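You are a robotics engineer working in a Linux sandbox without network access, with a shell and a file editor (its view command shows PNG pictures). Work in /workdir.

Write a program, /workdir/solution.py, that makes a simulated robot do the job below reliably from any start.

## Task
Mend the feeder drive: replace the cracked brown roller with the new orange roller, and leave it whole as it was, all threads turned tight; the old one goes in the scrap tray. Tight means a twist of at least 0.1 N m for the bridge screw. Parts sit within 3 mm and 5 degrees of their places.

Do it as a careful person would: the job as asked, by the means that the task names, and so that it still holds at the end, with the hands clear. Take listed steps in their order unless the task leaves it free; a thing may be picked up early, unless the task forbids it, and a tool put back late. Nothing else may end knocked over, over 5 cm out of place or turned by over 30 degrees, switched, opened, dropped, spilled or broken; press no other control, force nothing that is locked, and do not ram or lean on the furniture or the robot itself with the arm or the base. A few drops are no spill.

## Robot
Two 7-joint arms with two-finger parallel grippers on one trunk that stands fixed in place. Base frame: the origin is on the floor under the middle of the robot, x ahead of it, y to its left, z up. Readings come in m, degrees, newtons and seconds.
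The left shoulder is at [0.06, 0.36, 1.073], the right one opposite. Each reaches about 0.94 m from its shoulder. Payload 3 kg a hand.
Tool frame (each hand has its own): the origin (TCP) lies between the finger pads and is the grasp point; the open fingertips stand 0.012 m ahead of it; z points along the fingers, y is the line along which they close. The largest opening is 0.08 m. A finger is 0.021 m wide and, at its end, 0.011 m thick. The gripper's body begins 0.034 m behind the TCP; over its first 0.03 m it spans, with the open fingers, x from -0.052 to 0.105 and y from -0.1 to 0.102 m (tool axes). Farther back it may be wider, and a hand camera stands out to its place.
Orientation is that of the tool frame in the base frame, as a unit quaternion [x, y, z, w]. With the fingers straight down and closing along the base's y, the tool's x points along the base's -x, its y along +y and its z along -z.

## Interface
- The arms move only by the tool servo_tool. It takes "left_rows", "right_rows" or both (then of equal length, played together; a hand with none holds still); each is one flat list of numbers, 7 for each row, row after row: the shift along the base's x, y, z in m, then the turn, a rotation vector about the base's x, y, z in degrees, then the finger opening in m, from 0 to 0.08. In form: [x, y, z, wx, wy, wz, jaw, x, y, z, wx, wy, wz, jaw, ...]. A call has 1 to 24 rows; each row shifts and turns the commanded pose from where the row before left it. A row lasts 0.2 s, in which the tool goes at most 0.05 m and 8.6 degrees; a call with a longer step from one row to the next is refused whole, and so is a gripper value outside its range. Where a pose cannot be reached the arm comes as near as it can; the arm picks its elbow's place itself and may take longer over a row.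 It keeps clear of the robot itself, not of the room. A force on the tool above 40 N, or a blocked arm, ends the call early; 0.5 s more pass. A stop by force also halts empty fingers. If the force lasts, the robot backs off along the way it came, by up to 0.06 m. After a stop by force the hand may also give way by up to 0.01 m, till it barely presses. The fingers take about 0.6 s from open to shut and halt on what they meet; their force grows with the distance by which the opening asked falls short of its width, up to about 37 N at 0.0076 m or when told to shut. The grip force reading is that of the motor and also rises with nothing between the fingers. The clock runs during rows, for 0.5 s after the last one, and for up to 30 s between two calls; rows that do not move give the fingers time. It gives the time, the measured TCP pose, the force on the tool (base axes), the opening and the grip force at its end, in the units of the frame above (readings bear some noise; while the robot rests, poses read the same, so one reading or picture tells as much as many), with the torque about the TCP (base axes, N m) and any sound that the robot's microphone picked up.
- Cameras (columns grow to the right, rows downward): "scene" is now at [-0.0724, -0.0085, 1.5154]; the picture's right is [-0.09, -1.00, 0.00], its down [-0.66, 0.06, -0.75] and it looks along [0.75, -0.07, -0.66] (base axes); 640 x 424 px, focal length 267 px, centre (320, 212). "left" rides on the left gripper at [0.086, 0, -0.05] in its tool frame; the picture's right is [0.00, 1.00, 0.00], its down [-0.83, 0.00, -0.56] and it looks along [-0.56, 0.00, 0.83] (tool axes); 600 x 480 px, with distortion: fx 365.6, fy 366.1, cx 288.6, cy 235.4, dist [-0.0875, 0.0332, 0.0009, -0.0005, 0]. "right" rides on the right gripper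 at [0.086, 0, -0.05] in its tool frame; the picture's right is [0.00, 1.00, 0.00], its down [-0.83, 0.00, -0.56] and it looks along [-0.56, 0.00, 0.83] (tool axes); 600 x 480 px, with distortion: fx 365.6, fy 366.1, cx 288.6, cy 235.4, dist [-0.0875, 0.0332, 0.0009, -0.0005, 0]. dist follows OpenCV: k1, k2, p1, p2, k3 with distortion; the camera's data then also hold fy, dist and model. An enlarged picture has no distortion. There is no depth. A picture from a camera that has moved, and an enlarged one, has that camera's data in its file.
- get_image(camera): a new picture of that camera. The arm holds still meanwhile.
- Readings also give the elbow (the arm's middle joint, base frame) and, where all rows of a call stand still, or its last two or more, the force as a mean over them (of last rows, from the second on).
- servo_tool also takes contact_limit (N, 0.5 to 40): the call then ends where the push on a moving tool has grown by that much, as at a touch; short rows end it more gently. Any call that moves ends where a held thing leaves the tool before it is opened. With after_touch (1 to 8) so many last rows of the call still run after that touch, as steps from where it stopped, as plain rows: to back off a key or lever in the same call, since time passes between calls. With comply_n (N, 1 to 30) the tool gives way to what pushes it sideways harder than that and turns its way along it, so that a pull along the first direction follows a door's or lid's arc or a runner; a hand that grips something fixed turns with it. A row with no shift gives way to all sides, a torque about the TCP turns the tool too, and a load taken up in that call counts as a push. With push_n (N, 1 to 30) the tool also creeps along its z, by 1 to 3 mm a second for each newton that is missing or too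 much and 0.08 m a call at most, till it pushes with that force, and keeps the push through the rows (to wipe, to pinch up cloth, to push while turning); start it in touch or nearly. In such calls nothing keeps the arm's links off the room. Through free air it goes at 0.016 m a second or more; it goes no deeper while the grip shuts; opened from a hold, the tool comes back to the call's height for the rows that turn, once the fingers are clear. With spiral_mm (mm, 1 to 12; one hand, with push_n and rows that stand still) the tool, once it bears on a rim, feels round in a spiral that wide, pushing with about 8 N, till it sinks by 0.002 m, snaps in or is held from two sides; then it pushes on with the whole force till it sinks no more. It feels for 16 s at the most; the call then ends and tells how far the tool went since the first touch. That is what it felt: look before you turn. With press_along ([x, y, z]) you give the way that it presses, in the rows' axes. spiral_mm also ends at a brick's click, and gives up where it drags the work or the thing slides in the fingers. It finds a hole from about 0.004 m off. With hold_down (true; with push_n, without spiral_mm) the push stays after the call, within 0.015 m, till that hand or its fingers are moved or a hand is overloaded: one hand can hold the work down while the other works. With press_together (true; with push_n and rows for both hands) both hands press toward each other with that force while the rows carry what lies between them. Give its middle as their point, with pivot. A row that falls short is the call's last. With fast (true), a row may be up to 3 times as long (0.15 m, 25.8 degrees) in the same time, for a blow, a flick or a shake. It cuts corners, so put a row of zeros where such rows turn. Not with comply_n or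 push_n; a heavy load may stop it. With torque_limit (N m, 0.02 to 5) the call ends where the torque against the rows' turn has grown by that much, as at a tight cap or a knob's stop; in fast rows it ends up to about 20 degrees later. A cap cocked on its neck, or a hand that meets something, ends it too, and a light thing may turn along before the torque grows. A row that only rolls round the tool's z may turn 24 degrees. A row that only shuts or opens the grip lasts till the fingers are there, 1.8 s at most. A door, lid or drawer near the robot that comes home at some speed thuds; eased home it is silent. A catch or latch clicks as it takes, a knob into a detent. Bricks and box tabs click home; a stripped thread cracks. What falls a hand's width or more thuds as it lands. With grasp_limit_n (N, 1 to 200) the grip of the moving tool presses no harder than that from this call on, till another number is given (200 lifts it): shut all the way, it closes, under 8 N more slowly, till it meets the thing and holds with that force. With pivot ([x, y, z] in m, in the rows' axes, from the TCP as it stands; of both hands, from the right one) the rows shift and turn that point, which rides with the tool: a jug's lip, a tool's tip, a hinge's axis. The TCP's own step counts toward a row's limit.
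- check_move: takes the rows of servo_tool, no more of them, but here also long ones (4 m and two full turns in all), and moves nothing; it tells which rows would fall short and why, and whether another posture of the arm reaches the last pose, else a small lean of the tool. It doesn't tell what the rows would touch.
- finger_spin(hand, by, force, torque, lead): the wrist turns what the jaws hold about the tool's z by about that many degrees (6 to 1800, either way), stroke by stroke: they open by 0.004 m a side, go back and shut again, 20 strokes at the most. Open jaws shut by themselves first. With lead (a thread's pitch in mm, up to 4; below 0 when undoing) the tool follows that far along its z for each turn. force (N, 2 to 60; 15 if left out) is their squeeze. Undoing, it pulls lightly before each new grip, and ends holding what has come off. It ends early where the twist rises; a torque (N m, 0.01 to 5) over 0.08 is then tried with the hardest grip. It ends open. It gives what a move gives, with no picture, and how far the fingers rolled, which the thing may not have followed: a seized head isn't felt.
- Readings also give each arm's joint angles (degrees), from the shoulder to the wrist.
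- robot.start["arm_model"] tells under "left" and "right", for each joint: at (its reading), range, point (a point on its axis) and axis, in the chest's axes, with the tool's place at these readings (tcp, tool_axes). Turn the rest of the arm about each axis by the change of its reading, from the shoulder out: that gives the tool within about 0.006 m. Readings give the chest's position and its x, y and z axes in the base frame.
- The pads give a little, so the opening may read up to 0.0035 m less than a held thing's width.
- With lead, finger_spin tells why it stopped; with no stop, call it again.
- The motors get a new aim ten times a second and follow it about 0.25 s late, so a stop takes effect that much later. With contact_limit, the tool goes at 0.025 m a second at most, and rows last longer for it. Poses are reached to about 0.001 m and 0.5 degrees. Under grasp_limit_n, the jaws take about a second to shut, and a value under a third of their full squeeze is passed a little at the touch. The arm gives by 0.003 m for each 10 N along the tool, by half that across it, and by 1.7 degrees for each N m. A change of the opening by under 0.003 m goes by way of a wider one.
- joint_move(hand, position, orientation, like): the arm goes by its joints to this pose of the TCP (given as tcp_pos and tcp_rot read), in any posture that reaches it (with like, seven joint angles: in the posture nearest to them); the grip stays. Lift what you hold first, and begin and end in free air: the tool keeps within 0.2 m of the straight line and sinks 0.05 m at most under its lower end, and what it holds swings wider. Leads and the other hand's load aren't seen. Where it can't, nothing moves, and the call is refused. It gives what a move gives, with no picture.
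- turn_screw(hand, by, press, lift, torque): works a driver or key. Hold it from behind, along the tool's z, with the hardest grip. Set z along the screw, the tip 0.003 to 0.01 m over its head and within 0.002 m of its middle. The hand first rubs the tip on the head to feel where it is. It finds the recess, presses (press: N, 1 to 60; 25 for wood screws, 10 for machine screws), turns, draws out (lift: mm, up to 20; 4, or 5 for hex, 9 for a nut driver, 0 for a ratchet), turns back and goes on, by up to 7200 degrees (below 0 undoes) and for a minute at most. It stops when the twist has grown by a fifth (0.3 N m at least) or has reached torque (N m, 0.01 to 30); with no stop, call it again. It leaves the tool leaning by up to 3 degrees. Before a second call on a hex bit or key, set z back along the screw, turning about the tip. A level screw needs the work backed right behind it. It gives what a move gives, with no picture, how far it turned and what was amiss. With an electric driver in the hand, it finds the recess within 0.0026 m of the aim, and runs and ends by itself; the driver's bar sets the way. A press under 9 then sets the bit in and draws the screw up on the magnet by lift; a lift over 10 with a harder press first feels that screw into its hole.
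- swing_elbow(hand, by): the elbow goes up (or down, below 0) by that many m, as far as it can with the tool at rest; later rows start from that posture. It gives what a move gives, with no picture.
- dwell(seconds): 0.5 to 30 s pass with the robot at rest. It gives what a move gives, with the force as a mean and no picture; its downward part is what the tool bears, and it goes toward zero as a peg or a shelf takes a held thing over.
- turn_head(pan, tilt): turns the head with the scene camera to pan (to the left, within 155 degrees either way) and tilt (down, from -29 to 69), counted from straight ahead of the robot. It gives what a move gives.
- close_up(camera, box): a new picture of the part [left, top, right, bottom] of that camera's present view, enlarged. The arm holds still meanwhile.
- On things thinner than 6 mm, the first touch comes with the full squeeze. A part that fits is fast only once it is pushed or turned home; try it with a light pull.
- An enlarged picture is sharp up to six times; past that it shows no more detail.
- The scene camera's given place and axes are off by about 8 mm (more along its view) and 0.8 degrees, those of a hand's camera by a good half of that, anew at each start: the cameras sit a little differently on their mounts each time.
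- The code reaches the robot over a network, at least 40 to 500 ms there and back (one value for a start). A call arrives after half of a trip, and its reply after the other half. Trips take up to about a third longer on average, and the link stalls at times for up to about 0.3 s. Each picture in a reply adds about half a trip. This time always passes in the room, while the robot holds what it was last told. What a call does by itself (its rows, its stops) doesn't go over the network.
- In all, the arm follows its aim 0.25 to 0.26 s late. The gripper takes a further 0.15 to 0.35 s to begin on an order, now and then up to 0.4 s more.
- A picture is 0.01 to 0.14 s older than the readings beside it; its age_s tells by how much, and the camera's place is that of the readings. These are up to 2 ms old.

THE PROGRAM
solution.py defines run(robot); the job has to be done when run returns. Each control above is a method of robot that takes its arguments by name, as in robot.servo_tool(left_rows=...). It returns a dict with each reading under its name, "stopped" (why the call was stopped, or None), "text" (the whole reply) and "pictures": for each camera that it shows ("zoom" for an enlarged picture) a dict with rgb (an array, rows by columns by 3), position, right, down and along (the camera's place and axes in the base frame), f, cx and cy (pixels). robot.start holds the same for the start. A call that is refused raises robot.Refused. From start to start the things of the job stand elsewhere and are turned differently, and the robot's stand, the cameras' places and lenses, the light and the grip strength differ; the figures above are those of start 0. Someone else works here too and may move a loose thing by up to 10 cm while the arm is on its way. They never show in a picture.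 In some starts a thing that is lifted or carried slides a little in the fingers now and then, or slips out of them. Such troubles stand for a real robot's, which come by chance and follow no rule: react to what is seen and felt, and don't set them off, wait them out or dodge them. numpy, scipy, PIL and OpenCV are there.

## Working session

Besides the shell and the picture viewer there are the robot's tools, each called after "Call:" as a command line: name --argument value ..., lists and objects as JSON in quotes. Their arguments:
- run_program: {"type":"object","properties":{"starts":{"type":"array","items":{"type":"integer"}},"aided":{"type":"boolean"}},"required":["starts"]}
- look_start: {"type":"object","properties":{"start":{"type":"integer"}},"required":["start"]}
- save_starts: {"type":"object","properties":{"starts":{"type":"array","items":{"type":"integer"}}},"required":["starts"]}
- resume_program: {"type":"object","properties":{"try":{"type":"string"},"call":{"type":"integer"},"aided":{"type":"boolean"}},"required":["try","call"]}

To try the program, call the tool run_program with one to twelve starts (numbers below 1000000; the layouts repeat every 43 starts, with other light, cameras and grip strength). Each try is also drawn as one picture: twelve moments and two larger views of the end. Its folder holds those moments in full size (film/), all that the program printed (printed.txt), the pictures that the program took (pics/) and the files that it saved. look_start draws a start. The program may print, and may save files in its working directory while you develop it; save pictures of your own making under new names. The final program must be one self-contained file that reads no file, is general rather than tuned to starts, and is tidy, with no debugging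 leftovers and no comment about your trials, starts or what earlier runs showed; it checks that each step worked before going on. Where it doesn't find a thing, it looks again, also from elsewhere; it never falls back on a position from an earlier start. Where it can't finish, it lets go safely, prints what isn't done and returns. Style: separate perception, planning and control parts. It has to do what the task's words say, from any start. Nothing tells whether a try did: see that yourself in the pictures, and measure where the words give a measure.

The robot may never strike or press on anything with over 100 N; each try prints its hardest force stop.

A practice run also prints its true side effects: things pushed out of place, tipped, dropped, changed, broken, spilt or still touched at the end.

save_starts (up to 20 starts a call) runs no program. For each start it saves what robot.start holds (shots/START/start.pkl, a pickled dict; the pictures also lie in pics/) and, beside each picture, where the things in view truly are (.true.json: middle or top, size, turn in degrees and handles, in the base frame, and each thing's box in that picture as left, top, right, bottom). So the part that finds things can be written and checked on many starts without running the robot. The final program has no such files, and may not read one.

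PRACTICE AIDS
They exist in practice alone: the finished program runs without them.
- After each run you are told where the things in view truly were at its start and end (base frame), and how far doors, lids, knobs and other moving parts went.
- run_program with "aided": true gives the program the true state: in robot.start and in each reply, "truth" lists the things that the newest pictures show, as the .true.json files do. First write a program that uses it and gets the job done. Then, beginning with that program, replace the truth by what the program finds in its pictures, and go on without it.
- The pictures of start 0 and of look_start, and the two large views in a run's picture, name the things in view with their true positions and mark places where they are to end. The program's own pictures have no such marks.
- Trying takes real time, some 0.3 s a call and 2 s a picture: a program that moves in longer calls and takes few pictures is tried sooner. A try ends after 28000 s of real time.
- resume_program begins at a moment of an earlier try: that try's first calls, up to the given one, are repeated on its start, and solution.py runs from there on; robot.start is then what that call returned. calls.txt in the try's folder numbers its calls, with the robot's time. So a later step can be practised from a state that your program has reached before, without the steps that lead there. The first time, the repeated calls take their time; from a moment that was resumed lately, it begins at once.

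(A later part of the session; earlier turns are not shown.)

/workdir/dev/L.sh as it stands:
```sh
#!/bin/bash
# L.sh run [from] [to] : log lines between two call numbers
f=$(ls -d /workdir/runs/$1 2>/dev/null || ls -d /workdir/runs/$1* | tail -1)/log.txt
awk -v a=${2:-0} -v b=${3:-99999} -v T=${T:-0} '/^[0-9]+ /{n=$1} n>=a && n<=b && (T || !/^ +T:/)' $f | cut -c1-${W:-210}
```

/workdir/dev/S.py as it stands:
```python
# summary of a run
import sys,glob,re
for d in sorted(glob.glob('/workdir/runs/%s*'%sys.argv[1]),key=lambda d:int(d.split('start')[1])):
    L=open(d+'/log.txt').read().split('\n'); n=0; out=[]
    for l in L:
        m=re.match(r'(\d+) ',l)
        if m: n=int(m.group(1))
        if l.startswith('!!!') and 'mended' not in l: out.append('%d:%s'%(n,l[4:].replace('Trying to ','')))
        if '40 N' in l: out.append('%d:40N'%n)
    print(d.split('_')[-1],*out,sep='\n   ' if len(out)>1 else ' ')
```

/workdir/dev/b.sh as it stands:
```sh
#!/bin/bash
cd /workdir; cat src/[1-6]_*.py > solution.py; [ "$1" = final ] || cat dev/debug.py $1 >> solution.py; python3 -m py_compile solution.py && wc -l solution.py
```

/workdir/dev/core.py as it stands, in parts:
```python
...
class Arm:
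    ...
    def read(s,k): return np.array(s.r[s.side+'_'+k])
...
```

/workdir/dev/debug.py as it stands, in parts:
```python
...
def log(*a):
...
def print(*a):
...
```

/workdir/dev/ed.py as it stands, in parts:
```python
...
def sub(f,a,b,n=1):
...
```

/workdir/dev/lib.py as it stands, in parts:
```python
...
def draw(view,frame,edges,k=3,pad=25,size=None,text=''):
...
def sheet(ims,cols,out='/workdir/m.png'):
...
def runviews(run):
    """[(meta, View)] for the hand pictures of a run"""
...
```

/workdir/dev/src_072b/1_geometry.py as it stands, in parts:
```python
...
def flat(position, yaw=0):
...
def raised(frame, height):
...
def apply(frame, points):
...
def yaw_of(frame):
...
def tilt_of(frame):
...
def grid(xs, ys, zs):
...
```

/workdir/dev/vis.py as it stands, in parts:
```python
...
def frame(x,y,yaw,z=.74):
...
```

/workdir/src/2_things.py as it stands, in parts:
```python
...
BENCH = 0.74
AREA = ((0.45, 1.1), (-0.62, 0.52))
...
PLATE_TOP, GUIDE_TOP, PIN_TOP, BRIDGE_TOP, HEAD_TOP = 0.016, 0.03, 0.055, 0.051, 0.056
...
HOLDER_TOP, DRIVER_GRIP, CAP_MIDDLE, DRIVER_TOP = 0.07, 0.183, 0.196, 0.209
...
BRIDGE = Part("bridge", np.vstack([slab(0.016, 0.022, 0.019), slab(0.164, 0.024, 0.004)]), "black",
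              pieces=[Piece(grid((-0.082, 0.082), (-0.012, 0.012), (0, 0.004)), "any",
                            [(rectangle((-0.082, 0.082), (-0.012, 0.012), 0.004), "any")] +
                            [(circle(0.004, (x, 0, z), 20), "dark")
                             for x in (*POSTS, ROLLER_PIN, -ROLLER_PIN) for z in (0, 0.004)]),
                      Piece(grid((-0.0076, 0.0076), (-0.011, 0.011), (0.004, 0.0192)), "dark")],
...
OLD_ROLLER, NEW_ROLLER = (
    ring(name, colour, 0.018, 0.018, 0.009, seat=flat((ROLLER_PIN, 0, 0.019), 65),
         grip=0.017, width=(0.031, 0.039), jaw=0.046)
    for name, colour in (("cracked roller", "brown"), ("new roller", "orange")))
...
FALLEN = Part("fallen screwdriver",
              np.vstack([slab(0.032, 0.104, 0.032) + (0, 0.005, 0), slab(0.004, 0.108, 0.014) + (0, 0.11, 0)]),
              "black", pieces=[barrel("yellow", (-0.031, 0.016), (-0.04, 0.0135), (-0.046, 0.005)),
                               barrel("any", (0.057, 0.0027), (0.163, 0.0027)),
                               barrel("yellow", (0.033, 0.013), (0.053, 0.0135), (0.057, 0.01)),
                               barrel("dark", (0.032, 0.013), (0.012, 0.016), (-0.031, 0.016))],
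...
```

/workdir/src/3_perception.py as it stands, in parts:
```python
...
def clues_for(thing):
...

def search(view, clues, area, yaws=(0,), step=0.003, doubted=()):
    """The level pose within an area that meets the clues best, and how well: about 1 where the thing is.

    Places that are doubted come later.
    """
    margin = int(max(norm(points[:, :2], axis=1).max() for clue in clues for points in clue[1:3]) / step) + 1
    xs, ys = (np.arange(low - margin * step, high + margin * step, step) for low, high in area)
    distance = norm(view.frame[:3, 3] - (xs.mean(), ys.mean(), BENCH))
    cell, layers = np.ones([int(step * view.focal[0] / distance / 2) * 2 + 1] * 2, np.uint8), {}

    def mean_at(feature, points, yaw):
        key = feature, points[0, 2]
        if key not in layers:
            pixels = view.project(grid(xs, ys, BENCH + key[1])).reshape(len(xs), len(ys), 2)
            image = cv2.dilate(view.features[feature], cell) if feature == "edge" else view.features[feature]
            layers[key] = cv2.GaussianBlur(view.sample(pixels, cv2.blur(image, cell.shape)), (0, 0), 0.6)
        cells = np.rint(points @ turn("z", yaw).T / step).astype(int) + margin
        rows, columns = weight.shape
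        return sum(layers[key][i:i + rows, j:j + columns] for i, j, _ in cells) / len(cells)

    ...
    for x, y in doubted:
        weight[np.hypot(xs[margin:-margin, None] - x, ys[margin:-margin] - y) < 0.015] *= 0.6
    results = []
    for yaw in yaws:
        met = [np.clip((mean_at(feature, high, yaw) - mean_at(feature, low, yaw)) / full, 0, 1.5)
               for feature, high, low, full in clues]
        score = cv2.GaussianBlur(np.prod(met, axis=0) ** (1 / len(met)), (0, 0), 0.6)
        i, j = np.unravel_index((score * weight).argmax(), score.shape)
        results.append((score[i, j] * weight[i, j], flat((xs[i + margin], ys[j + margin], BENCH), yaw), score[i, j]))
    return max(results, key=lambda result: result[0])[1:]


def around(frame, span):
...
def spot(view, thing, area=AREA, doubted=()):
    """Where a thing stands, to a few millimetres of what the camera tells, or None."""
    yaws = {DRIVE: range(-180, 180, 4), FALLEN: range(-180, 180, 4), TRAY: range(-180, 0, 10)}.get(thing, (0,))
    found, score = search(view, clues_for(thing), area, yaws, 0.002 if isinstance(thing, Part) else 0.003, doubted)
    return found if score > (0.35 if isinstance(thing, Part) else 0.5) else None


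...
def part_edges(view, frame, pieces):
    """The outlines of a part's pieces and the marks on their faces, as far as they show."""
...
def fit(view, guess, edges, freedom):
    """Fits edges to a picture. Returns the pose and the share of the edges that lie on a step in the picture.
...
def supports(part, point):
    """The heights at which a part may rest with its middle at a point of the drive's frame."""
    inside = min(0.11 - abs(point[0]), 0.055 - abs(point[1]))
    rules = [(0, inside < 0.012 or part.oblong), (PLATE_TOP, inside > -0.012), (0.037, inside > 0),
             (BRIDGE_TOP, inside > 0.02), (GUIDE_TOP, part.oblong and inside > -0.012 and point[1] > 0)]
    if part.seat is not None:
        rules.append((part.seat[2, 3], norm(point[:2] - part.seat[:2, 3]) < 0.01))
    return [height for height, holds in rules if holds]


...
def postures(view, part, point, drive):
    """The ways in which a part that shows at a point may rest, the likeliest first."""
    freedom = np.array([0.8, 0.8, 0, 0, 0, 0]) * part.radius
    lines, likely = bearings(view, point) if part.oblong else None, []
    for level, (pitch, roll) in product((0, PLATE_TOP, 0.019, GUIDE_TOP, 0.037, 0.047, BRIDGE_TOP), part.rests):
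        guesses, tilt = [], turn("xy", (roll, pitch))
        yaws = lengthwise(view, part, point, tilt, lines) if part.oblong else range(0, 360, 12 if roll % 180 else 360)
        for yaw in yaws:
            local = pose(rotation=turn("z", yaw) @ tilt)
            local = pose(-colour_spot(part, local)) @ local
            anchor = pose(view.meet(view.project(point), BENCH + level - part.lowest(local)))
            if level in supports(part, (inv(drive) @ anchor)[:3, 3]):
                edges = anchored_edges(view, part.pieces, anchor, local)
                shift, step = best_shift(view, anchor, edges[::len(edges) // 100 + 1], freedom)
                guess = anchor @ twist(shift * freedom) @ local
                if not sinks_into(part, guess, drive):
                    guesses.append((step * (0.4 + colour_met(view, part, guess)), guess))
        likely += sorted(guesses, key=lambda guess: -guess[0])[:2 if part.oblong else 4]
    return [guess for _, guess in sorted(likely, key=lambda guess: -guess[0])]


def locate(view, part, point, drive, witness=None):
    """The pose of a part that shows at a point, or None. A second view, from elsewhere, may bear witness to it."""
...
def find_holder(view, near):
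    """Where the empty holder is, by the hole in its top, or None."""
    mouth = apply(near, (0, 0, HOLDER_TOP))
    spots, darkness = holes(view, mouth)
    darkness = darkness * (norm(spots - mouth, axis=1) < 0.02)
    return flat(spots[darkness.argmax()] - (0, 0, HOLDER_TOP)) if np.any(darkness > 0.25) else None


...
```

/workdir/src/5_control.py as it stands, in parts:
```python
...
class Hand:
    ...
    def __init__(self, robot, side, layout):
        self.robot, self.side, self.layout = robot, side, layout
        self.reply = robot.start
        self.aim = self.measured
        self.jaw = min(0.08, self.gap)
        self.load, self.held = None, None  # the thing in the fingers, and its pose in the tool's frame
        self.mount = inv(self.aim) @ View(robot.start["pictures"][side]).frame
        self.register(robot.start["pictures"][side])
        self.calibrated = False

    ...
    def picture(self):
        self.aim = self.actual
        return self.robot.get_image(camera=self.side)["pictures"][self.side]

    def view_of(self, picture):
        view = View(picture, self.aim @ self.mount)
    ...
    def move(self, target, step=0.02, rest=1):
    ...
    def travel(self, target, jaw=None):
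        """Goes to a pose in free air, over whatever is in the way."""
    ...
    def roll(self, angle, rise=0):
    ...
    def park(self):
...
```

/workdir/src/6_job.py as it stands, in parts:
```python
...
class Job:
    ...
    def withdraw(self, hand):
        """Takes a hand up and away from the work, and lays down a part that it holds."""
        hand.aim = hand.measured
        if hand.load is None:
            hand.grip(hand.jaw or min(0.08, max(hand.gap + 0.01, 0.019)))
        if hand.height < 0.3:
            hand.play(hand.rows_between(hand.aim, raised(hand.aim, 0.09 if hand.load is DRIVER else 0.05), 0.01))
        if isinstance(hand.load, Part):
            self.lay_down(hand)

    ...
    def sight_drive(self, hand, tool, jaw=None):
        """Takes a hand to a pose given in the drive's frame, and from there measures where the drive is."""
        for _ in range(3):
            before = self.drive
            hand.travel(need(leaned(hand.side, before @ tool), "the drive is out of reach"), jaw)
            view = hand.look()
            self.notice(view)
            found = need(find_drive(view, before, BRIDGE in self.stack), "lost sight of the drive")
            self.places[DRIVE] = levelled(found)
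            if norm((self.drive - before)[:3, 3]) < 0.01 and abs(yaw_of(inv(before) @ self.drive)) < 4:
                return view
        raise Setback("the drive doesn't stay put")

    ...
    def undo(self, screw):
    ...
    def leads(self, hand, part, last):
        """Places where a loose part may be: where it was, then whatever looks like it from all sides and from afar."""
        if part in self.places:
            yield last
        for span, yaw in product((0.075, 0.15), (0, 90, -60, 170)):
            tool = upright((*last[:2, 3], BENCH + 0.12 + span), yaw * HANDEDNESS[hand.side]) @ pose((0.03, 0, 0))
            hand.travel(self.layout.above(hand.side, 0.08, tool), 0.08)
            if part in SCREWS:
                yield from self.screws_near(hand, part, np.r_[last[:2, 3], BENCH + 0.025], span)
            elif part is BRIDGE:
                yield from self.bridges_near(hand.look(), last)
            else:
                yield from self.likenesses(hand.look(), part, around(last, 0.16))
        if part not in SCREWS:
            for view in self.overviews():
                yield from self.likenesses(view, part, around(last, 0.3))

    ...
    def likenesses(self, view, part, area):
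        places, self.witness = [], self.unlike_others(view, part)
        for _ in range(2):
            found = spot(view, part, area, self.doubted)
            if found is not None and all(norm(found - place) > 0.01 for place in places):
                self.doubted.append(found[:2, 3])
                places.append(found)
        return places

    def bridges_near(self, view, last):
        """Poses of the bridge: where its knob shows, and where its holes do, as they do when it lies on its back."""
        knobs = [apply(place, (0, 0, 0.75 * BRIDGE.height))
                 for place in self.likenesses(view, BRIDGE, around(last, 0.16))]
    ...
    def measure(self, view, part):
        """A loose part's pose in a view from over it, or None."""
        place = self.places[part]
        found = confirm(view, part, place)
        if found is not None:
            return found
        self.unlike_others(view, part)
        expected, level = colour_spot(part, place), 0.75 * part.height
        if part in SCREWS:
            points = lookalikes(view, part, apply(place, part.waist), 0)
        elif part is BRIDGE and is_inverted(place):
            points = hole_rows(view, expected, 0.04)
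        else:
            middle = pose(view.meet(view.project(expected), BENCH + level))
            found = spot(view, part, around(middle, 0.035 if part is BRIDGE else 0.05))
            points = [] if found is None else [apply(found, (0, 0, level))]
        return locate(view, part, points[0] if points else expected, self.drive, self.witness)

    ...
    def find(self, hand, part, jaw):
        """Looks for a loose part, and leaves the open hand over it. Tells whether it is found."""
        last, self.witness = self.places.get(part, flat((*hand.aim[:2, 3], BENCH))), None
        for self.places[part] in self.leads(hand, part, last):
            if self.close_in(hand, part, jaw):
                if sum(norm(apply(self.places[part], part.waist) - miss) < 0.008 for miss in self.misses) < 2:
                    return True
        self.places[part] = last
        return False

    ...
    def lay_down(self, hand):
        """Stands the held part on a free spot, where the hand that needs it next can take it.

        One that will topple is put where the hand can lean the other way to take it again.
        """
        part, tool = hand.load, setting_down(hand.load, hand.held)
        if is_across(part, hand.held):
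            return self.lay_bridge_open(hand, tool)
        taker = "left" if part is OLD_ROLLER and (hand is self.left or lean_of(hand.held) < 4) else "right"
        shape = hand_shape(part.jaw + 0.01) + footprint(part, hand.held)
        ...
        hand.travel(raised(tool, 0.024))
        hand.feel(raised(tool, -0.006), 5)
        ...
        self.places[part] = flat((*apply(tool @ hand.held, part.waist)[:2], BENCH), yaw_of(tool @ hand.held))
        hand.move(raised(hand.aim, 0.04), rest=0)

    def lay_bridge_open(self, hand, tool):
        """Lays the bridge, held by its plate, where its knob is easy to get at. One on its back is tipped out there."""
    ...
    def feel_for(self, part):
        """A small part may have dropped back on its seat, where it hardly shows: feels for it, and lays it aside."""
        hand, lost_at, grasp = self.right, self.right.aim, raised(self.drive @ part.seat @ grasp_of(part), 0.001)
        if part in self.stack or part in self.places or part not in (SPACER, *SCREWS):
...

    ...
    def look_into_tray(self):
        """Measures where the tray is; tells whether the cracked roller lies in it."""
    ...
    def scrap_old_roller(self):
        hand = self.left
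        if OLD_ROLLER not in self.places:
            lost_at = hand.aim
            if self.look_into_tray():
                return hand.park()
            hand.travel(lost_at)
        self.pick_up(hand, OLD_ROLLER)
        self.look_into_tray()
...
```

View /workdir/m.png

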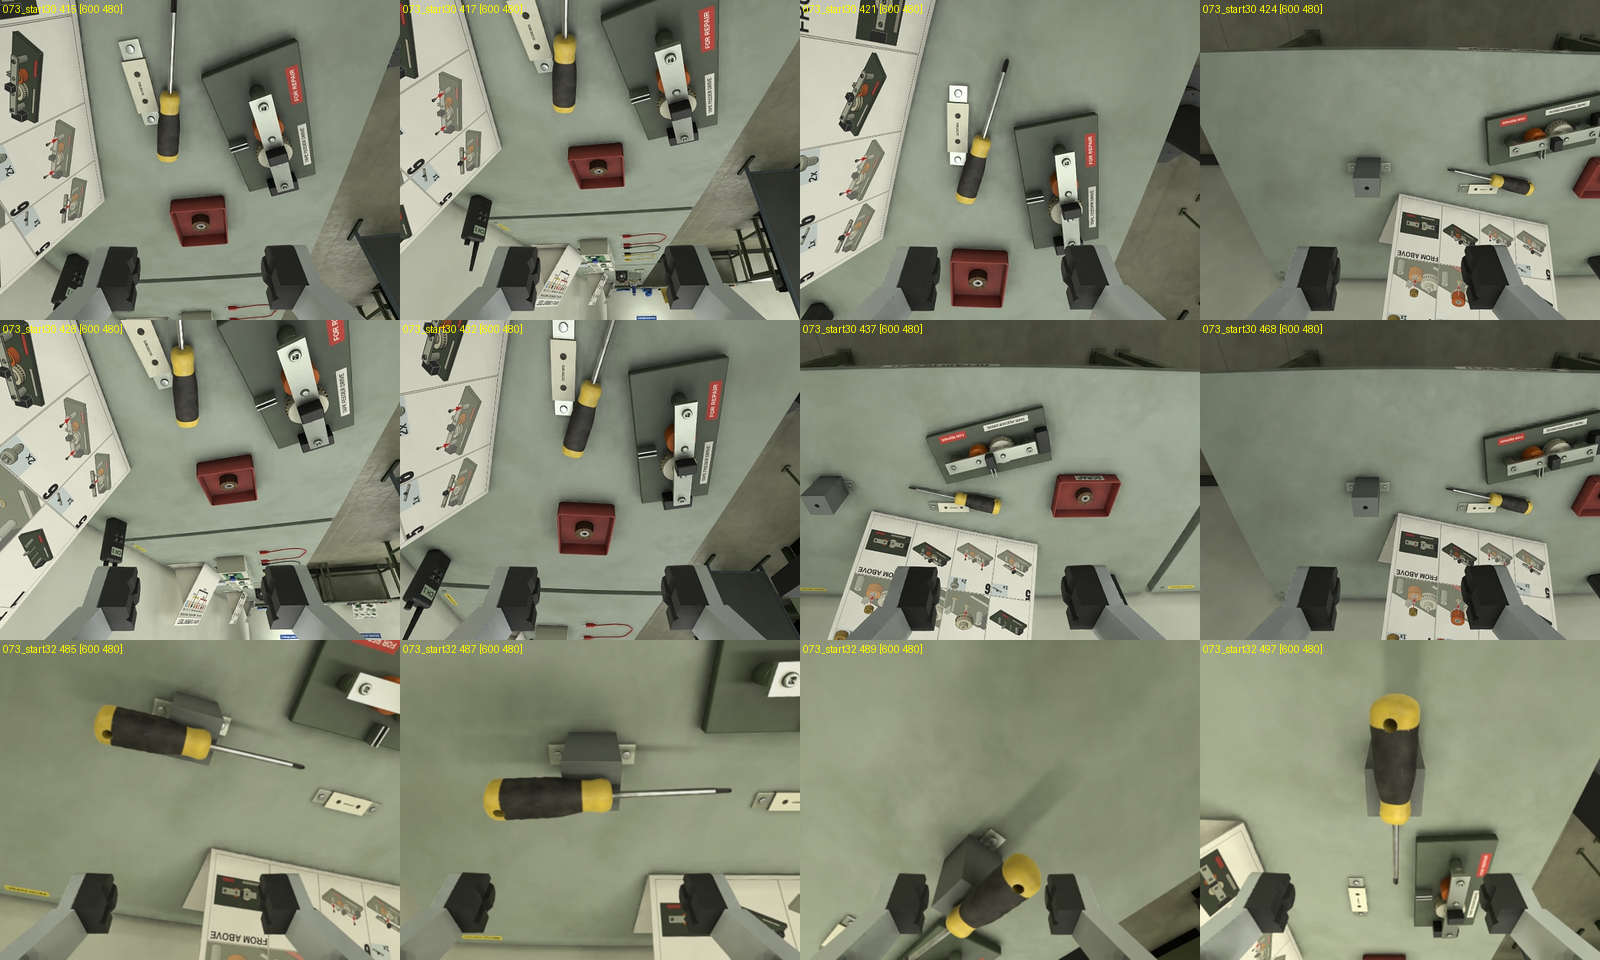

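```bash
cd /workdir; cat dev/G.sh; grep -A1 "run_in t\|tighten_screws.tighten t" runs/072_start26/log.txt | cut -c1-400 | sed 's/feeder[^;]*;//; s/roller[^;]*;//g; s/spacer[^;]*;//; s/bridges[^;]*;//; s/basef[^;]*;//; s/; the commanded.*//' | cut -c1-220 | tail -60; for r in 072 071 070 069; do python3 dev/S.py $r 2>/dev/null | grep -c "stopped on its way"; done; cat dev/e2.py; cat /tmp/x.py
```

```text
#!/bin/bash
# G.sh run : the tightening, in short
T=1 W=3000 /workdir/dev/L.sh $1 | python3 -c "
import sys,re
last=None; out=''
for l in sys.stdin:
    l=l.rstrip()
    if l.strip().startswith('T:'):
        s=re.findall(r'screwb \[(\S+), (\S+), (\S+)\] (\S+)/',l)
        if s and last and 'tighten' in last: out+=' ['+' '.join('%s:%s'%(x[2][1:],x[3][:-2]) for x in s)+']'
    else:
        m=re.match(r'(\d+) r (\S+) t\d+ \[ *(\S+) +(\S+) +(\S+) *\] y(\S+)/\S+ F \[(.*)\] Mz (\S+) g (\S+)(.*)',l)
        if m:
            if m.group(2).endswith('tighten'): out+=' y%s z%s M%s%s'%(m.group(6),m.group(5)[1:],m.group(8),'!' if m.group(10).strip() else '')
            elif 'measure_tip.feel' in m.group(2): out+='\n'+m.group(1)+' L'+m.group(5)+':'
            last=m.group(2) if m.group(2).endswith('tighten') else None
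        elif l.startswith('!!!'): out+='\n'+l
print(out)"
283 r put_in.run_in t579 [ 669.8 -122.5  806.9] y-67/0.6 F [-5.3, 2.8, 5.1] Mz -0.01 g 0.0094 j46,43,-26 
      T:     screwb [781, -124, 746] 103.0/0; screwb [669, -123, 791] -119.0/0;  screwdc [832, -256, 846] -122.0/87
--
288 r put_in.run_in t590 [ 671.5 -121.8  806. ] y-67/0.6 F [-0.9, 3.6, 0.8] Mz -0.04 g 0.0088 j44,44,-25 
      T:     screwb [781, -124, 746] 103.0/0; screwb [672, -123, 790] -1.0/0;  screwdc [832, -256, 846] -122.0/87
--
293 r put_in.run_in t601 [ 671.1 -122.   803.8] y-63/0.4 F [0.9, -1.4, -0.8] Mz 0.01 g 0.009 j43,43,-24 stopped in row 11 (right hand): the torque grew by the amount asked
      T:     screwb [781, -124, 746] 103.0/0; screwb [672, -123, 789] 126.0/0;  screwdc [832, -256, 846] -122.0/87
--
298 r put_in.run_in t610 [ 671.2 -124.4  803.4] y165/0.3 F [-0.9, 0.0, 0.1] Mz 0.07 g 0.0095 j4,42,19 stopped in row 2 (right hand): the torque grew by the amount asked
      T:     screwb [781, -124, 746] 103.0/0; screwb [672, -123, 789] 129.0/0;  screwdc [832, -256, 846] -122.0/87
--
331 r put_in.run_in t668 [727.5   5.8 807.2] y-54/0.2 F [-4.5, -0.8, 2.9] Mz 0.0 g 0.0092 j38,60,-14 
      T:     screwb [729, 5, 793] 49.0/0; screwb [672, -123, 789] 129.0/0;  screwdc [832, -256, 846] -122.0/87; trays [851, 300, 755] -90.0/0
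--
336 r put_in.run_in t678 [730.2   3.9 807. ] y-54/0.3 F [3.4, 0.9, 2.8] Mz 0.02 g 0.0092 j37,59,-12 
      T:     screwb [729, 5, 792] 164.0/0; screwb [672, -123, 789] 129.0/0;  screwdc [832, -256, 846] -122.0/87; trays [851, 300, 755] -90.0/0
--
341 r put_in.run_in t688 [730.6   2.5 806.7] y-54/0.4 F [2.2, 0.0, -0.1] Mz -0.01 g 0.0088 j38,59,-14 
      T:     screwb [729, 4, 791] -78.0/0; screwb [672, -124, 789] 129.0/0;  screwdc [832, -256, 846] -122.0/87; trays [851, 300, 755] -90.0/0
--
346 r put_in.run_in t699 [728.    4.1 806.7] y-54/0.3 F [-2.5, -1.2, 0.3] Mz -0.03 g 0.0091 j37,60,-12 
      T:     screwb [729, 4, 791] 39.0/0; screwb [672, -123, 789] 129.0/0;  screwdc [832, -256, 846] -122.0/87; trays [851, 300, 755] -90.0/0
--
351 r put_in.run_in t709 [727.7   6.4 806.1] y-54/0.2 F [-2.7, -2.5, 2.8] Mz -0.02 g 0.0088 j37,59,-12 
      T:     screwb [729, 5, 790] 153.0/0; screwb [672, -123, 789] 129.0/0;  screwdc [832, -256, 846] -122.0/87; trays [851, 300, 755] -90.0/0
--
356 r put_in.run_in t720 [727.3   6.5 804.4] y-53/0.4 F [-3.2, -3.0, 1.6] Mz 0.03 g 0.0086 j36,60,-11 
      T:     screwb [729, 5, 789] -76.0/0; screwb [672, -123, 789] 129.0/0;  screwdc [832, -256, 846] -122.0/87; trays [851, 300, 755] -90.0/0
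--
361 r put_in.run_in t728 [729.9   5.6 805.1] y180/0.6 F [1.4, 1.6, 0.3] Mz 0.03 g 0.0091 j11,63,27 stopped in row 2 (right hand): the torque grew by the amount asked
      T:     screwb [729, 5, 789] -75.0/0; screwb [672, -123, 789] 129.0/0;  screwdc [832, -256, 846] -122.0/87; trays [851, 300, 755] -90.0/0
--
384 r tighten_screws.tighten t776 [ 672.8 -123.9  969.7] y130/2.4 F [-2.0, 0.3, 8.6] Mz 0.03 g 0.0289 j5,26,18 
      T:     screwb [729, 5, 789] -75.0/0; screwb [672, -123, 789] 129.0/0;  screwdc [676, -121, 895] 35.0/87
385 r tighten_screws.tighten t778 [ 672.9 -124.   969.7] y120/2.3 F [-0.6, 0.9, 1.3] Mz -0.01 g 0.0289 j6,25,17 stopped in row 3 (right hand): the torque grew by the amount asked
      T:     screwb [729, 5, 789] -75.0/0; screwb [672, -123, 789] 116.0/0;  screwdc [676, -122, 895] 24.0/87
386 r tighten_screws.tighten t779 [ 673.3 -123.7  969.7] y114/2.3 F [-1.0, 0.1, 8.7] Mz 0.22 g 0.0289 j7,25,16 
      T:     screwb [729, 5, 789] -75.0/0; screwb [672, -123, 789] 115.0/0;  screwdc [676, -122, 895] 19.0/87
387 r tighten_screws.tighten t781 [ 672.9 -123.3  971.1] y108/2.2 F [-1.4, -0.7, 9.7] Mz 0.19 g 0.0289 j8,25,15 
      T:     screwb [729, 5, 789] -75.0/0; screwb [672, -123, 789] 109.0/0;  screwdc [677, -123, 895] 12.0/87
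388 r tighten_screws.tighten t782 [ 672.9 -122.2  971.7] y102/2.0 F [-1.3, -0.5, 10.6] Mz 0.37 g 0.0289 j8,25,14 
      T:     screwb [729, 5, 789] -75.0/0; screwb [672, -123, 789] 103.0/0;  screwdc [676, -123, 895] 3.0/87
389 r tighten_screws.tighten t783 [ 672.9 -123.8  970.9] y104/2.3 F [-0.5, -1.3, 11.0] Mz 0.02 g 0.0289 j8,25,14 
      T:     screwb [729, 5, 789] -75.0/0; screwb [672, -123, 789] 103.0/0;  screwdc [677, -123, 895] 9.0/87
--
401 r tighten_screws.tighten t808 [729.8   6.7 970.7] y130/2.0 F [-0.7, -1.6, 8.9] Mz -0.06 g 0.0289 j17,48,19 
      T:     screwb [729, 5, 789] -75.0/0; screwb [672, -123, 789] 103.0/0;  screwdc [732, 8, 896] 28.0/87; trays [851, 300, 755] -90.0/0
402 r tighten_screws.tighten t810 [727.5   7.1 970.2] y91/2.2 F [0.4, 0.0, -1.1] Mz -0.01 g 0.0289 j20,46,12 stopped in row 6 (right hand): the torque grew by the amount asked
      T:     screwb [729, 5, 789] -90.0/0; screwb [672, -123, 789] 103.0/0;  screwdc [732, 5, 895] -14.0/86; trays [851, 300, 755] -90.0/0
403 r tighten_screws.tighten t812 [729.3   6.6 970.8] y86/2.0 F [-0.2, -0.4, 9.4] Mz 0.22 g 0.0289 j21,46,12 
      T:     screwb [729, 5, 789] -93.0/0; screwb [672, -123, 789] 103.0/0;  screwdc [732, 5, 895] -19.0/87; trays [851, 300, 755] -90.0/0
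404 r tighten_screws.tighten t813 [729.4   6.8 970.8] y80/2.1 F [-0.4, 0.3, 9.3] Mz 0.19 g 0.0289 j22,46,11 
      T:     screwb [729, 5, 789] -99.0/0; screwb [672, -123, 789] 103.0/0;  screwdc [732, 5, 895] -26.0/87; trays [851, 300, 755] -90.0/0
405 r tighten_screws.tighten t815 [729.6   7.9 969.5] y74/1.9 F [-1.0, -0.7, 10.0] Mz 0.27 g 0.0289 j22,46,10 
      T:     screwb [729, 5, 789] -105.0/0; screwb [672, -123, 789] 103.0/0;  screwdc [732, 5, 895] -34.0/86; trays [851, 300, 755] -90.0/0
406 r tighten_screws.tighten t816 [729.3   7.8 969.5] y68/2.1 F [-1.3, -1.3, 9.9] Mz 0.37 g 0.0289 j23,45,9 
      T:     screwb [729, 5, 789] -111.0/0; screwb [672, -123, 789] 103.0/0;  screwdc [732, 4, 895] -38.0/86; trays [851, 300, 755] -90.0/0
407 r tighten_screws.tighten t818 [729.6   7.9 969.5] y70/2.0 F [-0.9, -0.6, 9.6] Mz -0.02 g 0.0289 j23,45,9 
      T:     screwb [729, 5, 789] -111.0/0; screwb [672, -123, 789] 103.0/0;  screwdc [732, 4, 895] -37.0/86; trays [851, 300, 755] -90.0/0
1
1
0
0

# emulated drops inside the whole job
import zlib
_drop = {'left': None, 'plan': {}}
_play = Hand.play
def play(self, rows, **o):
    name = self.load and self.load.name
    if name is None: _drop['left'] = None
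    elif _drop['left'] is None and _drop['plan'].get(name):
        _drop['left'] = _drop['plan'][name].pop(0) or 9
    if name and _drop['left'] is not None and not o.keys() & {'push_n', 'contact_limit'}:
        rows = [np.array(r) for r in rows]
        for k, r in enumerate(rows):
            _drop['left'] -= norm(r[:3])
            if _drop['left'] < 0:
                rows = rows[:k + 4]
                for q in rows[max(0, k - 1):]: q[6] = self.gap + 0.006
                _drop['left'] = None; lost = self.load; self.load = None
                _play(self, rows); self.grip(0)
                print('dropped', lost.name, _state['n'])
                raise Setback('the %s slipped (emulated)' % lost.name)
    return _play(self, rows, **o)
Hand.play = play
_steps = Job.steps
def steps(self):
    rng = np.random.default_rng(zlib.crc32(self.robot.start['pictures']['scene']['rgb'].tobytes()) + SEED)
    _drop['plan'] = PLAN(lambda a, b: rng.uniform(a, b))
    return KEEP(self, _steps(self))
Job.steps = steps
SEED = 5
def PLAN(u):
    r = lambda a, b: u(a, b) * (u(0, 1) < 0.5)
    P = {'spacer': [r(.0, .12), 0, r(.0, .15)], 'cracked roller': [r(.0, .12), r(.02, .4)], 'new roller': [r(.02, .2)], 'bridge': [r(.0, .12), 0, r(.0, .15)]}
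    return {'bridge': P['bridge'][:1]}
def KEEP(self, S): return S[:5]
_CAP = 700
_PLAN = PLAN
def PLAN(u):
    c = [t for t in _state['robot'].start['truth'] if 'base' in t['name']][0]['centre']
    return {} if abs(c[0] - .759) < .002 else _PLAN(u)
```

```bash
cd /workdir; cat > /tmp/err.py <<'EOF'
import re,glob,numpy as np
for f in sorted(glob.glob('runs/07[23]_start*/log.txt')):
    L=[l for l in open(f) if re.match(r'\d+ r ',l)]
    P=lambda l: np.array(re.search(r'\[([^\]]*)\]',l).group(1).split(),float)
    groups=[];cur=[]
    for a,b in zip(L,L[1:]):
        if 'straddle.move' in b and cur: groups.append(cur);cur=[]
        if '.swing_back t' in a and 'swing_back.move' in b: cur.append(np.r_[P(a),P(b)])
    d=np.vstack([np.array(g)-np.tile(np.array(g)[:,3:].mean(0),2) for g in groups if len(g)>3])
    print(f[5:16],len(d),'sd before',d[:,:3].std(0).round(2),'after',d[:,3:].std(0).round(2),'corr',[round(np.corrcoef(d[:,i],d[:,3+i])[0,1],2) for i in range(2)])
EOF
python3 /tmp/err.py; grep -c "undo.roll.*held thing left" runs/0[67]*/log.txt | grep -v ":0"; ls -d runs/0[67]*_start* | wc -l
```

```text
072_start26 18 sd before [1.15 1.04 1.07] after [0.88 0.75 0.98] corr [np.float64(-0.44), np.float64(0.24)]
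072_start28 26 sd before [1.06 1.37 1.22] after [0.72 0.75 0.98] corr [np.float64(-0.28), np.float64(-0.33)]
072_start47 19 sd before [1.   1.19 1.1 ] after [0.73 0.62 0.76] corr [np.float64(-0.23), np.float64(-0.3)]
072_start7/ 18 sd before [1.09 0.72 1.14] after [0.74 0.7  0.89] corr [np.float64(-0.67), np.float64(-0.01)]
073_start29 17 sd before [1.31 1.29 1.35] after [0.73 0.68 0.85] corr [np.float64(-0.44), np.float64(-0.53)]
073_start30 17 sd before [1.12 0.94 1.28] after [0.88 0.75 1.12] corr [np.float64(-0.36), np.float64(-0.36)]
073_start31 17 sd before [0.89 0.94 0.83] after [0.81 0.62 0.71] corr [np.float64(-0.32), np.float64(-0.21)]
073_start32 12 sd before [1.15 0.99 0.85] after [1.03 0.55 0.6 ] corr [np.float64(-0.54), np.float64(-0.53)]
073_start33 16 sd before [0.71 0.97 1.06] after [0.68 0.79 0.75] corr [np.float64(-0.29), np.float64(-0.48)]
073_start34 12 sd before [0.83 0.93 1.42] after [0.72 0.69 0.99] corr [np.float64(-0.46), np.float64(-0.46)]
runs/065_start9/log.txt:1
runs/072_start47/log.txt:1
runs/073_start32/log.txt:1
runs/073_start33/log.txt:1
runs/073_start34/log.txt:1
62
```

```bash
cd /workdir; grep -l "finger_spin" runs/*/calls.txt | head -20; ls dev | tr '\n' ' '; for f in $(grep -l "finger_spin" runs/*/calls.txt | head -12); do d=$(dirname $f); echo "== $d"; grep -i -n "spin\|twist" $d/printed.txt $d/log.txt 2>/dev/null | cut -c1-330 | head -6; done
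```

```text
runs/022_start5/calls.txt
G.sh L.sh M.py S.py T.sh b.sh bridges.pkl core.py data.py debug.py drops.pkl e1.py e2.py e3.py e40.py e41.py e5.py ed.py fingers.pkl last.sh lib.py log.txt mk_screws.py run17.py screws.pkl src_039 src_044 src_052 src_054 src_057 src_061 src_066 src_067 src_071 src_072b t1.py t10.py t11.py t12.py t13.py t14.py t15.py t16.py t17.py t18.py t2.py t20.py t21.py t22.py t23.py t24.py t25.py t26.py t27.py t28.py t29.py t3.py t30.py t4.py t40.py t41.py t42.py t43.py t44.py t45.py t46.py t47.py t48.py t49.py t5.py t50.py t51.py t6.py t60.py t61.py t62.py t63.py t64.py t7.py t70.py t71.py t72.py t8.py t9.py vis.py x.sh xlib.py == runs/022_start5
runs/022_start5/log.txt:24:r finger_spin t=203.6 [659.9 -39.9 805. ] ang [ -0.1  -0.2 -29.4] F [ 0.7 -0.1 -1. ] M [-0.05  0.01  0.  ] gap 0.017 0.1 fingers rolled: 360.0 | strokes: 4
runs/022_start5/log.txt:26:r finger_spin t=247.3 [659.1 -40.7 806.5] ang [ -0.1  -0.7 151.2] F [-0.2 -0.5 -0.3] M [ 0.02 -0.01  0.01] gap 0.016 0.1 fingers rolled: -720.0 | strokes: 5
runs/022_start5/log.txt:28:r finger_spin t=289.7 [659.6 -40.  804.8] ang [ -0.9  -0.8 -29.3] F [-0.4  0.9  0.4] M [ 0.01  0.   -0.03] gap 0.016 0.0 fingers rolled: 720.0 | strokes: 5
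```

```bash
cd /workdir; cut -c1-250 runs/022_start5/log.txt | sed -n 15,50p; grep finger_spin runs/022_start5/calls.txt; ls runs | sed 's/_start.*//' | uniq | tr '\n' ' ' | cut -c1-400; echo; grep -h "run_in t" runs/0[67]*/log.txt | grep -o "Mz [-0-9.]*" | sort | uniq -c | sort -k3 -n | tail -12; grep -il "finger.*tight\|tight.*finger" dev/*.py dev/src_039/* | head
```

```text
     [-78.0, -78.0, -93.0] 0.029
r turn t=120.7 [660.6 -40.3 804.2] ang [ -0.5   0.  -34.8] F [0.2 3.8 3.1] M [ 0.01 -0.08  0.12] gap 0.0094 39.0 
     [-78.0, -78.0, -94.0] 0.045
r turn t=134.9 [661.  -40.5 804.2] ang [ -0.4   0.3 -45. ] F [-0.1  2.8  3.4] M [ 0.04 -0.03  0.04] gap 0.0097 38.7 
     [-78.0, -78.0, -95.0] 0.013
r turn t=149.1 [660.6 -39.9 803.6] ang [ -0.3   0.3 -54.8] F [0.1 0.9 1.8] M [-0.03 -0.02  0.05] gap 0.0097 38.8 
     [-78.0, -78.0, -95.0] 0.009
r grip t=163.8 [660.5 -39.7 803.6] ang [ -0.5   0.  -55. ] F [-0.6  0.   3.7] M [-0.05 -0.01  0.01] gap 0.0175 0.1 
r go t=168.9 [659.7 -40.6 803.8] ang [-0.1 -0.1 89.8] F [0.1 2.1 4.2] M [ 0.02  0.03 -0.01] gap 0.0175 0.0 
r finger_spin t=203.6 [659.9 -39.9 805. ] ang [ -0.1  -0.2 -29.4] F [ 0.7 -0.1 -1. ] M [-0.05  0.01  0.  ] gap 0.017 0.1 fingers rolled: 360.0 | strokes: 4
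[-79.0, -79.0, -103.0]
r finger_spin t=247.3 [659.1 -40.7 806.5] ang [ -0.1  -0.7 151.2] F [-0.2 -0.5 -0.3] M [ 0.02 -0.01  0.01] gap 0.016 0.1 fingers rolled: -720.0 | strokes: 5
[-79.0, -79.0, -143.0]
r finger_spin t=289.7 [659.6 -40.  804.8] ang [ -0.9  -0.8 -29.3] F [-0.4  0.9  0.4] M [ 0.01  0.   -0.03] gap 0.016 0.0 fingers rolled: 720.0 | strokes: 5
[-79.0, -79.0, -98.0]
150 203.6 s finger_spin
151 247.3 s finger_spin
152 289.7 s finger_spin
002 003 004 005 006 007 008 009 010 011 012 013 014 015 016 017 018 019 020 021 022 023 024 025 026 027 028 029 030 031 032 033 034 035 036 037 038 039 040 041 042 043 044 045 046 047 048 049 050 051 052 053 054 055 056 057 058 059 060 061 062 063 064 065 066 067 068 069 070 071 072 073 

     23 Mz 0.02
     22 Mz 0.03
     13 Mz 0.04
      3 Mz 0.05
      3 Mz 0.06
      7 Mz 0.07
      4 Mz 0.08
      5 Mz 0.09
      3 Mz 0.1
      2 Mz 0.11
      1 Mz 0.12
      1 Mz 0.14
```

```bash
cd /workdir; cat dev/ed.py; grep -h "^      holder" runs/07*/log.txt | sed 's/.*\] \[\([^][]*\)\]$/\1/' | tr '\n' ';'; echo; python3 - <<'EOF'
import re,glob
for f in sorted(glob.glob('/workdir/runs/0[5-7]*/log.txt')):
    s=open(f).read()
    if 'tighten the screws' not in s or 'take off the bridge' not in s: continue
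    y=re.findall(r'bridges \[[^\]]*\] (\S+)/',s)
    if y: print(f[14:25], y[0], y[-1], 'REV' if abs((float(y[0])-float(y[-1])+180)%360-180)>90 else '', 'slip' if 'bridge slipped' in s else '', end=' | ')
EOF
```

```text
G,T,V,P,C,J=['/workdir/src/'+f for f in ('1_geometry.py','2_things.py','3_perception.py','4_planning.py','5_control.py','6_job.py')]
def sub(f,a,b,n=1):
    s=open(f).read(); assert s.count(a)>=1,(f,a); open(f,'w').write(s.replace(a,b) if n==0 else s.replace(a,b,n))
def between(f,a,b,new):
    s=open(f).read(); i=s.index(a); j=s.index(b,i) if b else len(s); open(f,'w').write(s[:i]+new+s[j:])
1.28;0.19 1.38;0.15 1.27;1.43 0.14;0.19 1.36;1.53;1.52;0.14 1.24;0.16 0.38 0.21;1.31;1.41;
054_start43 -36.0 -35.0   | 054_start44 -139.0 -140.0   | 054_start48 -78.0 -81.0   | 054_start49 -45.0 -45.0   | 054_start50 -68.0 -67.0   | 054_start51 -93.0 -93.0   | 054_start53 -93.0 -94.0  slip | 054_start55 -116.0 -116.0   | 054_start56 -73.0 -74.0   | 054_start58 -121.0 -122.0  slip | 054_start59 -115.0 -116.0   | 054_start61 -83.0 -82.0  slip | 057_start44 -139.0 -139.0   | 057_start51 -93.0 -94.0   | 057_start55 -116.0 -117.0   | 057_start56 -73.0 -74.0   | 067_start20 -102.0 -103.0   | 067_start21 -63.0 -58.0  slip | 067_start22 -61.0 -63.0   | 067_start23 -65.0 -67.0   | 067_start24 -92.0 -92.0   | 067_start25 -117.0 -119.0   | 071_start26 -115.0 -115.0   | 071_start27 -86.0 -88.0   | 071_start28 -117.0 -118.0   | 072_start26 -115.0 -115.0   | 072_start28 -117.0 -116.0  slip | 072_start47 -86.0 -88.0   | 072_start7/ -68.0 -68.0   | 
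```

```bash
cd /workdir; cat > /tmp/ed1.py <<'EOF'
exec(open('/workdir/dev/ed.py').read())
# settle again while the miss is large
sub(C, """        self.aim = self.actual
        self.move(target, rest=0)

    def trim""", """        for _ in range(3):
            self.aim = self.actual
            self.move(target, rest=0)
            if norm((self.measured - target)[:3, 3]) < 0.002:
                return

    def trim""")
# where a thing was lost
sub(C, """        self.mount = inv(self.aim)""", """        self.mishap = self.aim  # where the hand was at the last setback
        self.mount = inv(self.aim)""")
sub(J, """        hand.aim = hand.measured
        if hand.load is None:""", """        hand.aim = hand.mishap = hand.measured
        if hand.load is None:""")
sub(J, "flat((*hand.aim[:2, 3], BENCH))), None", "flat((*hand.mishap[:2, 3], BENCH))), None")
sub(J, """        hand, lost_at, grasp = self.right, self.right.aim, raised(""", """        hand, grasp = self.right, raised(""")
sub(J, """        hand.move(raised(hand.aim, 0.04), rest=0)
        hand.travel(lost_at)
""", """        hand.move(raised(hand.aim, 0.04), rest=0)
""")
sub(J, """        if OLD_ROLLER not in self.places:
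            lost_at = hand.aim
            if self.look_into_tray():
                return hand.park()
            hand.travel(lost_at)
""", """        if OLD_ROLLER not in self.places and self.look_into_tray():
            return hand.park()
""")
sub(J, "yield from self.likenesses(view, part, around(last, 0.3))", "yield from self.likenesses(view, part, AREA if part is FALLEN else around(last, 0.3))")
# the fallen screwdriver may lie on the holder
sub(V, '''def search(view, clues, area, yaws=(0,), step=0.003, doubted=()):
    """The level pose within an area that meets the clues best, and how well: about 1 where the thing is.

    Places that are doubted come later.
    """
''', '''def search(view, clues, area, yaws, step, doubted, level):
    """The level pose that meets the clues best, and how well: about 1 where the thing is.

    It is sought at a level over the bench, wherever it would show in front of an area. Doubted places come later.
    """
    camera = view.frame[:3, 3]
    area = area + (camera[:2, None] - area) * level / (camera[2] - BENCH)
''')
sub(V, "    distance = norm(view.frame[:3, 3] - (xs.mean(), ys.mean(), BENCH))", "    distance = norm(camera - (xs.mean(), ys.mean(), BENCH + level))")
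sub(V, "grid(xs, ys, BENCH + key[1])", "grid(xs, ys, BENCH + level + key[1])")
sub(V, """        results.append((score[i, j] * weight[i, j], flat((xs[i + margin], ys[j + margin], BENCH), yaw), score[i, j]))
    return max(results, key=lambda result: result[0])[1:]""", """        found = flat((xs[i + margin], ys[j + margin], BENCH + level), yaw)
        results.append((score[i, j] * weight[i, j], found, score[i, j]))
    return max(results, key=lambda result: result[0])[1:]""")
sub(V, """    found, score = search(view, clues_for(thing), area, yaws, 0.002 if isinstance(thing, Part) else 0.003, doubted)
    return found if score > (0.35 if isinstance(thing, Part) else 0.5) else None""",
"""    step, least = (0.002, 0.35) if isinstance(thing, Part) else (0.003, 0.5)
    levels = (0, HOLDER_TOP / 2, HOLDER_TOP) if thing is FALLEN else (0,)
    finds = [search(view, clues_for(thing), area, yaws, step, doubted, level) for level in levels]
    found, score = max(finds, key=lambda find: find[1])
    return found if score > least else None""")
sub(V, """(GUIDE_TOP, part.oblong and inside > -0.012 and point[1] > 0)]""", """(GUIDE_TOP, part.oblong and inside > -0.012 and point[1] > 0),
             (HOLDER_TOP, part is FALLEN and inside < 0)]""")
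sub(V, """    for level, (pitch, roll) in product((0, PLATE_TOP, 0.019, GUIDE_TOP, 0.037, 0.047, BRIDGE_TOP), part.rests):""",
"""    levels = (0, PLATE_TOP, 0.019, GUIDE_TOP, 0.037, 0.047, BRIDGE_TOP, HOLDER_TOP)
    for level, (pitch, roll) in product(levels, part.rests):""")
sub(V, "np.any(darkness > 0.25)", "np.any(darkness > 0.6)")
EOF
python3 /tmp/ed1.py; cat > /tmp/t.py <<'EOF'
exec(open('/workdir/dev/lib.py').read())
import time
ims=[]
for run,ns,last in (('073_start30',(415,421,424,432,437,468),(0.8,-0.08)),('073_start32',(485,487,497,499,510,516,518,521,528,549),(0.78,-0.344))):
    wit=None
    for m,v in runviews(run):
        if m['n'] not in ns: continue
        drive=m['places']['feeder drive']; t=time.time()
        f=spot(v,FALLEN,around(flat((*last,BENCH)),.16)); t1=time.time()-t
        T=None if f is None else locate(v,FALLEN,apply(f,(0,0,.024)),drive,wit)
        if T is not None: wit=v
        s=lambda T: None if T is None else (np.round(apply(T,FALLEN.waist)*1e3).astype(int).tolist(),round(yaw_of(T)),round(tilt_of(T)))
        print(run,m['n'],s(f),s(T),None if T is None else round(fit(v,T,part_edges(v,T,FALLEN.pieces),(.002,)*3+(1e-5,)*3)[1],2),'%.1f %.1f s'%(t1,time.time()-t-t1))
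        if T is not None: ims.append(draw(v,T,part_edges(v,T,FALLEN.pieces),size=(390,300),text=str(m['n'])))
sheet(ims,4)
EOF
python3 /tmp/t.py
```

```text
073_start30 415 ([814, -80, 750], 168, 0) ([818, -76, 751], 167, 0) 0.52 2.2 1.4 s
073_start30 421 ([814, -82, 750], 168, 0) ([818, -79, 751], 167, 0) 0.52 2.1 1.5 s
073_start30 424 ([749, -123, 820], 168, 0) ([817, -76, 751], 167, 0) 0.59 2.1 1.4 s
073_start30 432 ([814, -78, 750], 168, 0) ([818, -77, 751], 167, 0) 0.64 2.0 1.6 s
073_start30 437 ([781, -75, 786], 168, 0) ([817, -78, 751], 164, 0) 0.56 2.1 1.1 s
073_start30 468 ([751, -123, 820], 168, 0) ([818, -76, 751], 167, 0) 0.55 2.0 1.1 s
073_start32 485 ([783, -432, 786], -4, 0) ([776, -439, 821], -1, 0) 0.42 2.1 1.6 s
073_start32 487 ([771, -442, 820], -4, 0) ([778, -440, 821], 3, 0) 0.27 1.9 1.8 s
073_start32 497 ([779, -418, 786], 0, 0) ([779, -443, 821], 0, 0) 0.43 1.9 2.1 s
073_start32 499 ([772, -434, 820], -4, 0) ([778, -439, 824], 1, 6) 0.6 1.9 1.8 s
073_start32 510 ([755, -441, 786], 0, 0) ([781, -443, 821], 0, 0) 0.6 1.9 1.9 s
073_start32 516 ([770, -441, 820], -4, 0) ([776, -441, 821], -1, 0) 0.39 1.9 1.5 s
073_start32 518 ([779, -426, 786], 0, 0) ([779, -442, 821], 0, 0) 0.66 1.9 1.6 s
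073_start32 521 ([771, -433, 820], -4, 0) ([778, -441, 821], 1, 0) 0.47 1.9 1.7 s
073_start32 528 ([764, -442, 786], 0, 0) ([781, -441, 821], 0, 0) 0.71 2.0 1.6 s
073_start32 549 ([803, -445, 786], 0, 0) ([776, -442, 821], -1, 0) 0.54 2.1 1.6 s
```

```bash
cd /workdir; cat > /tmp/ed2.py <<'EOF'
exec(open('/workdir/dev/ed.py').read())
sub(J, """                self.doubted.append(found[:2, 3])
                places.append(found)
        return places
""", """                self.doubted.append(found[:2, 3])
                places.append(found)
        if part is FALLEN:
            fits = [locate(view, part, apply(place, (0, 0, 0.75 * part.height)), self.drive) for place in places]
            places = [place if fitted is None else fitted for place, fitted in zip(places, fits)]
        return places
""")
sub(J, "around(middle, 0.035 if part is BRIDGE else 0.05))", "around(middle, {BRIDGE: 0.035, FALLEN: 0.09}.get(part, 0.05)))")
EOF
python3 /tmp/ed2.py; cat > /tmp/x.py <<'EOF'
SEED = 11
def PLAN(u):
    return {'screwdriver': [u(.1, .6), u(.03, .7), u(.2, .9)]}
def KEEP(self, S): return S[:2] + S[13:15]
_CAP = 800
EOF
cat dev/e2.py /tmp/x.py > /tmp/e.py; dev/b.sh /tmp/e.py
```

```text
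2264 solution.py
```

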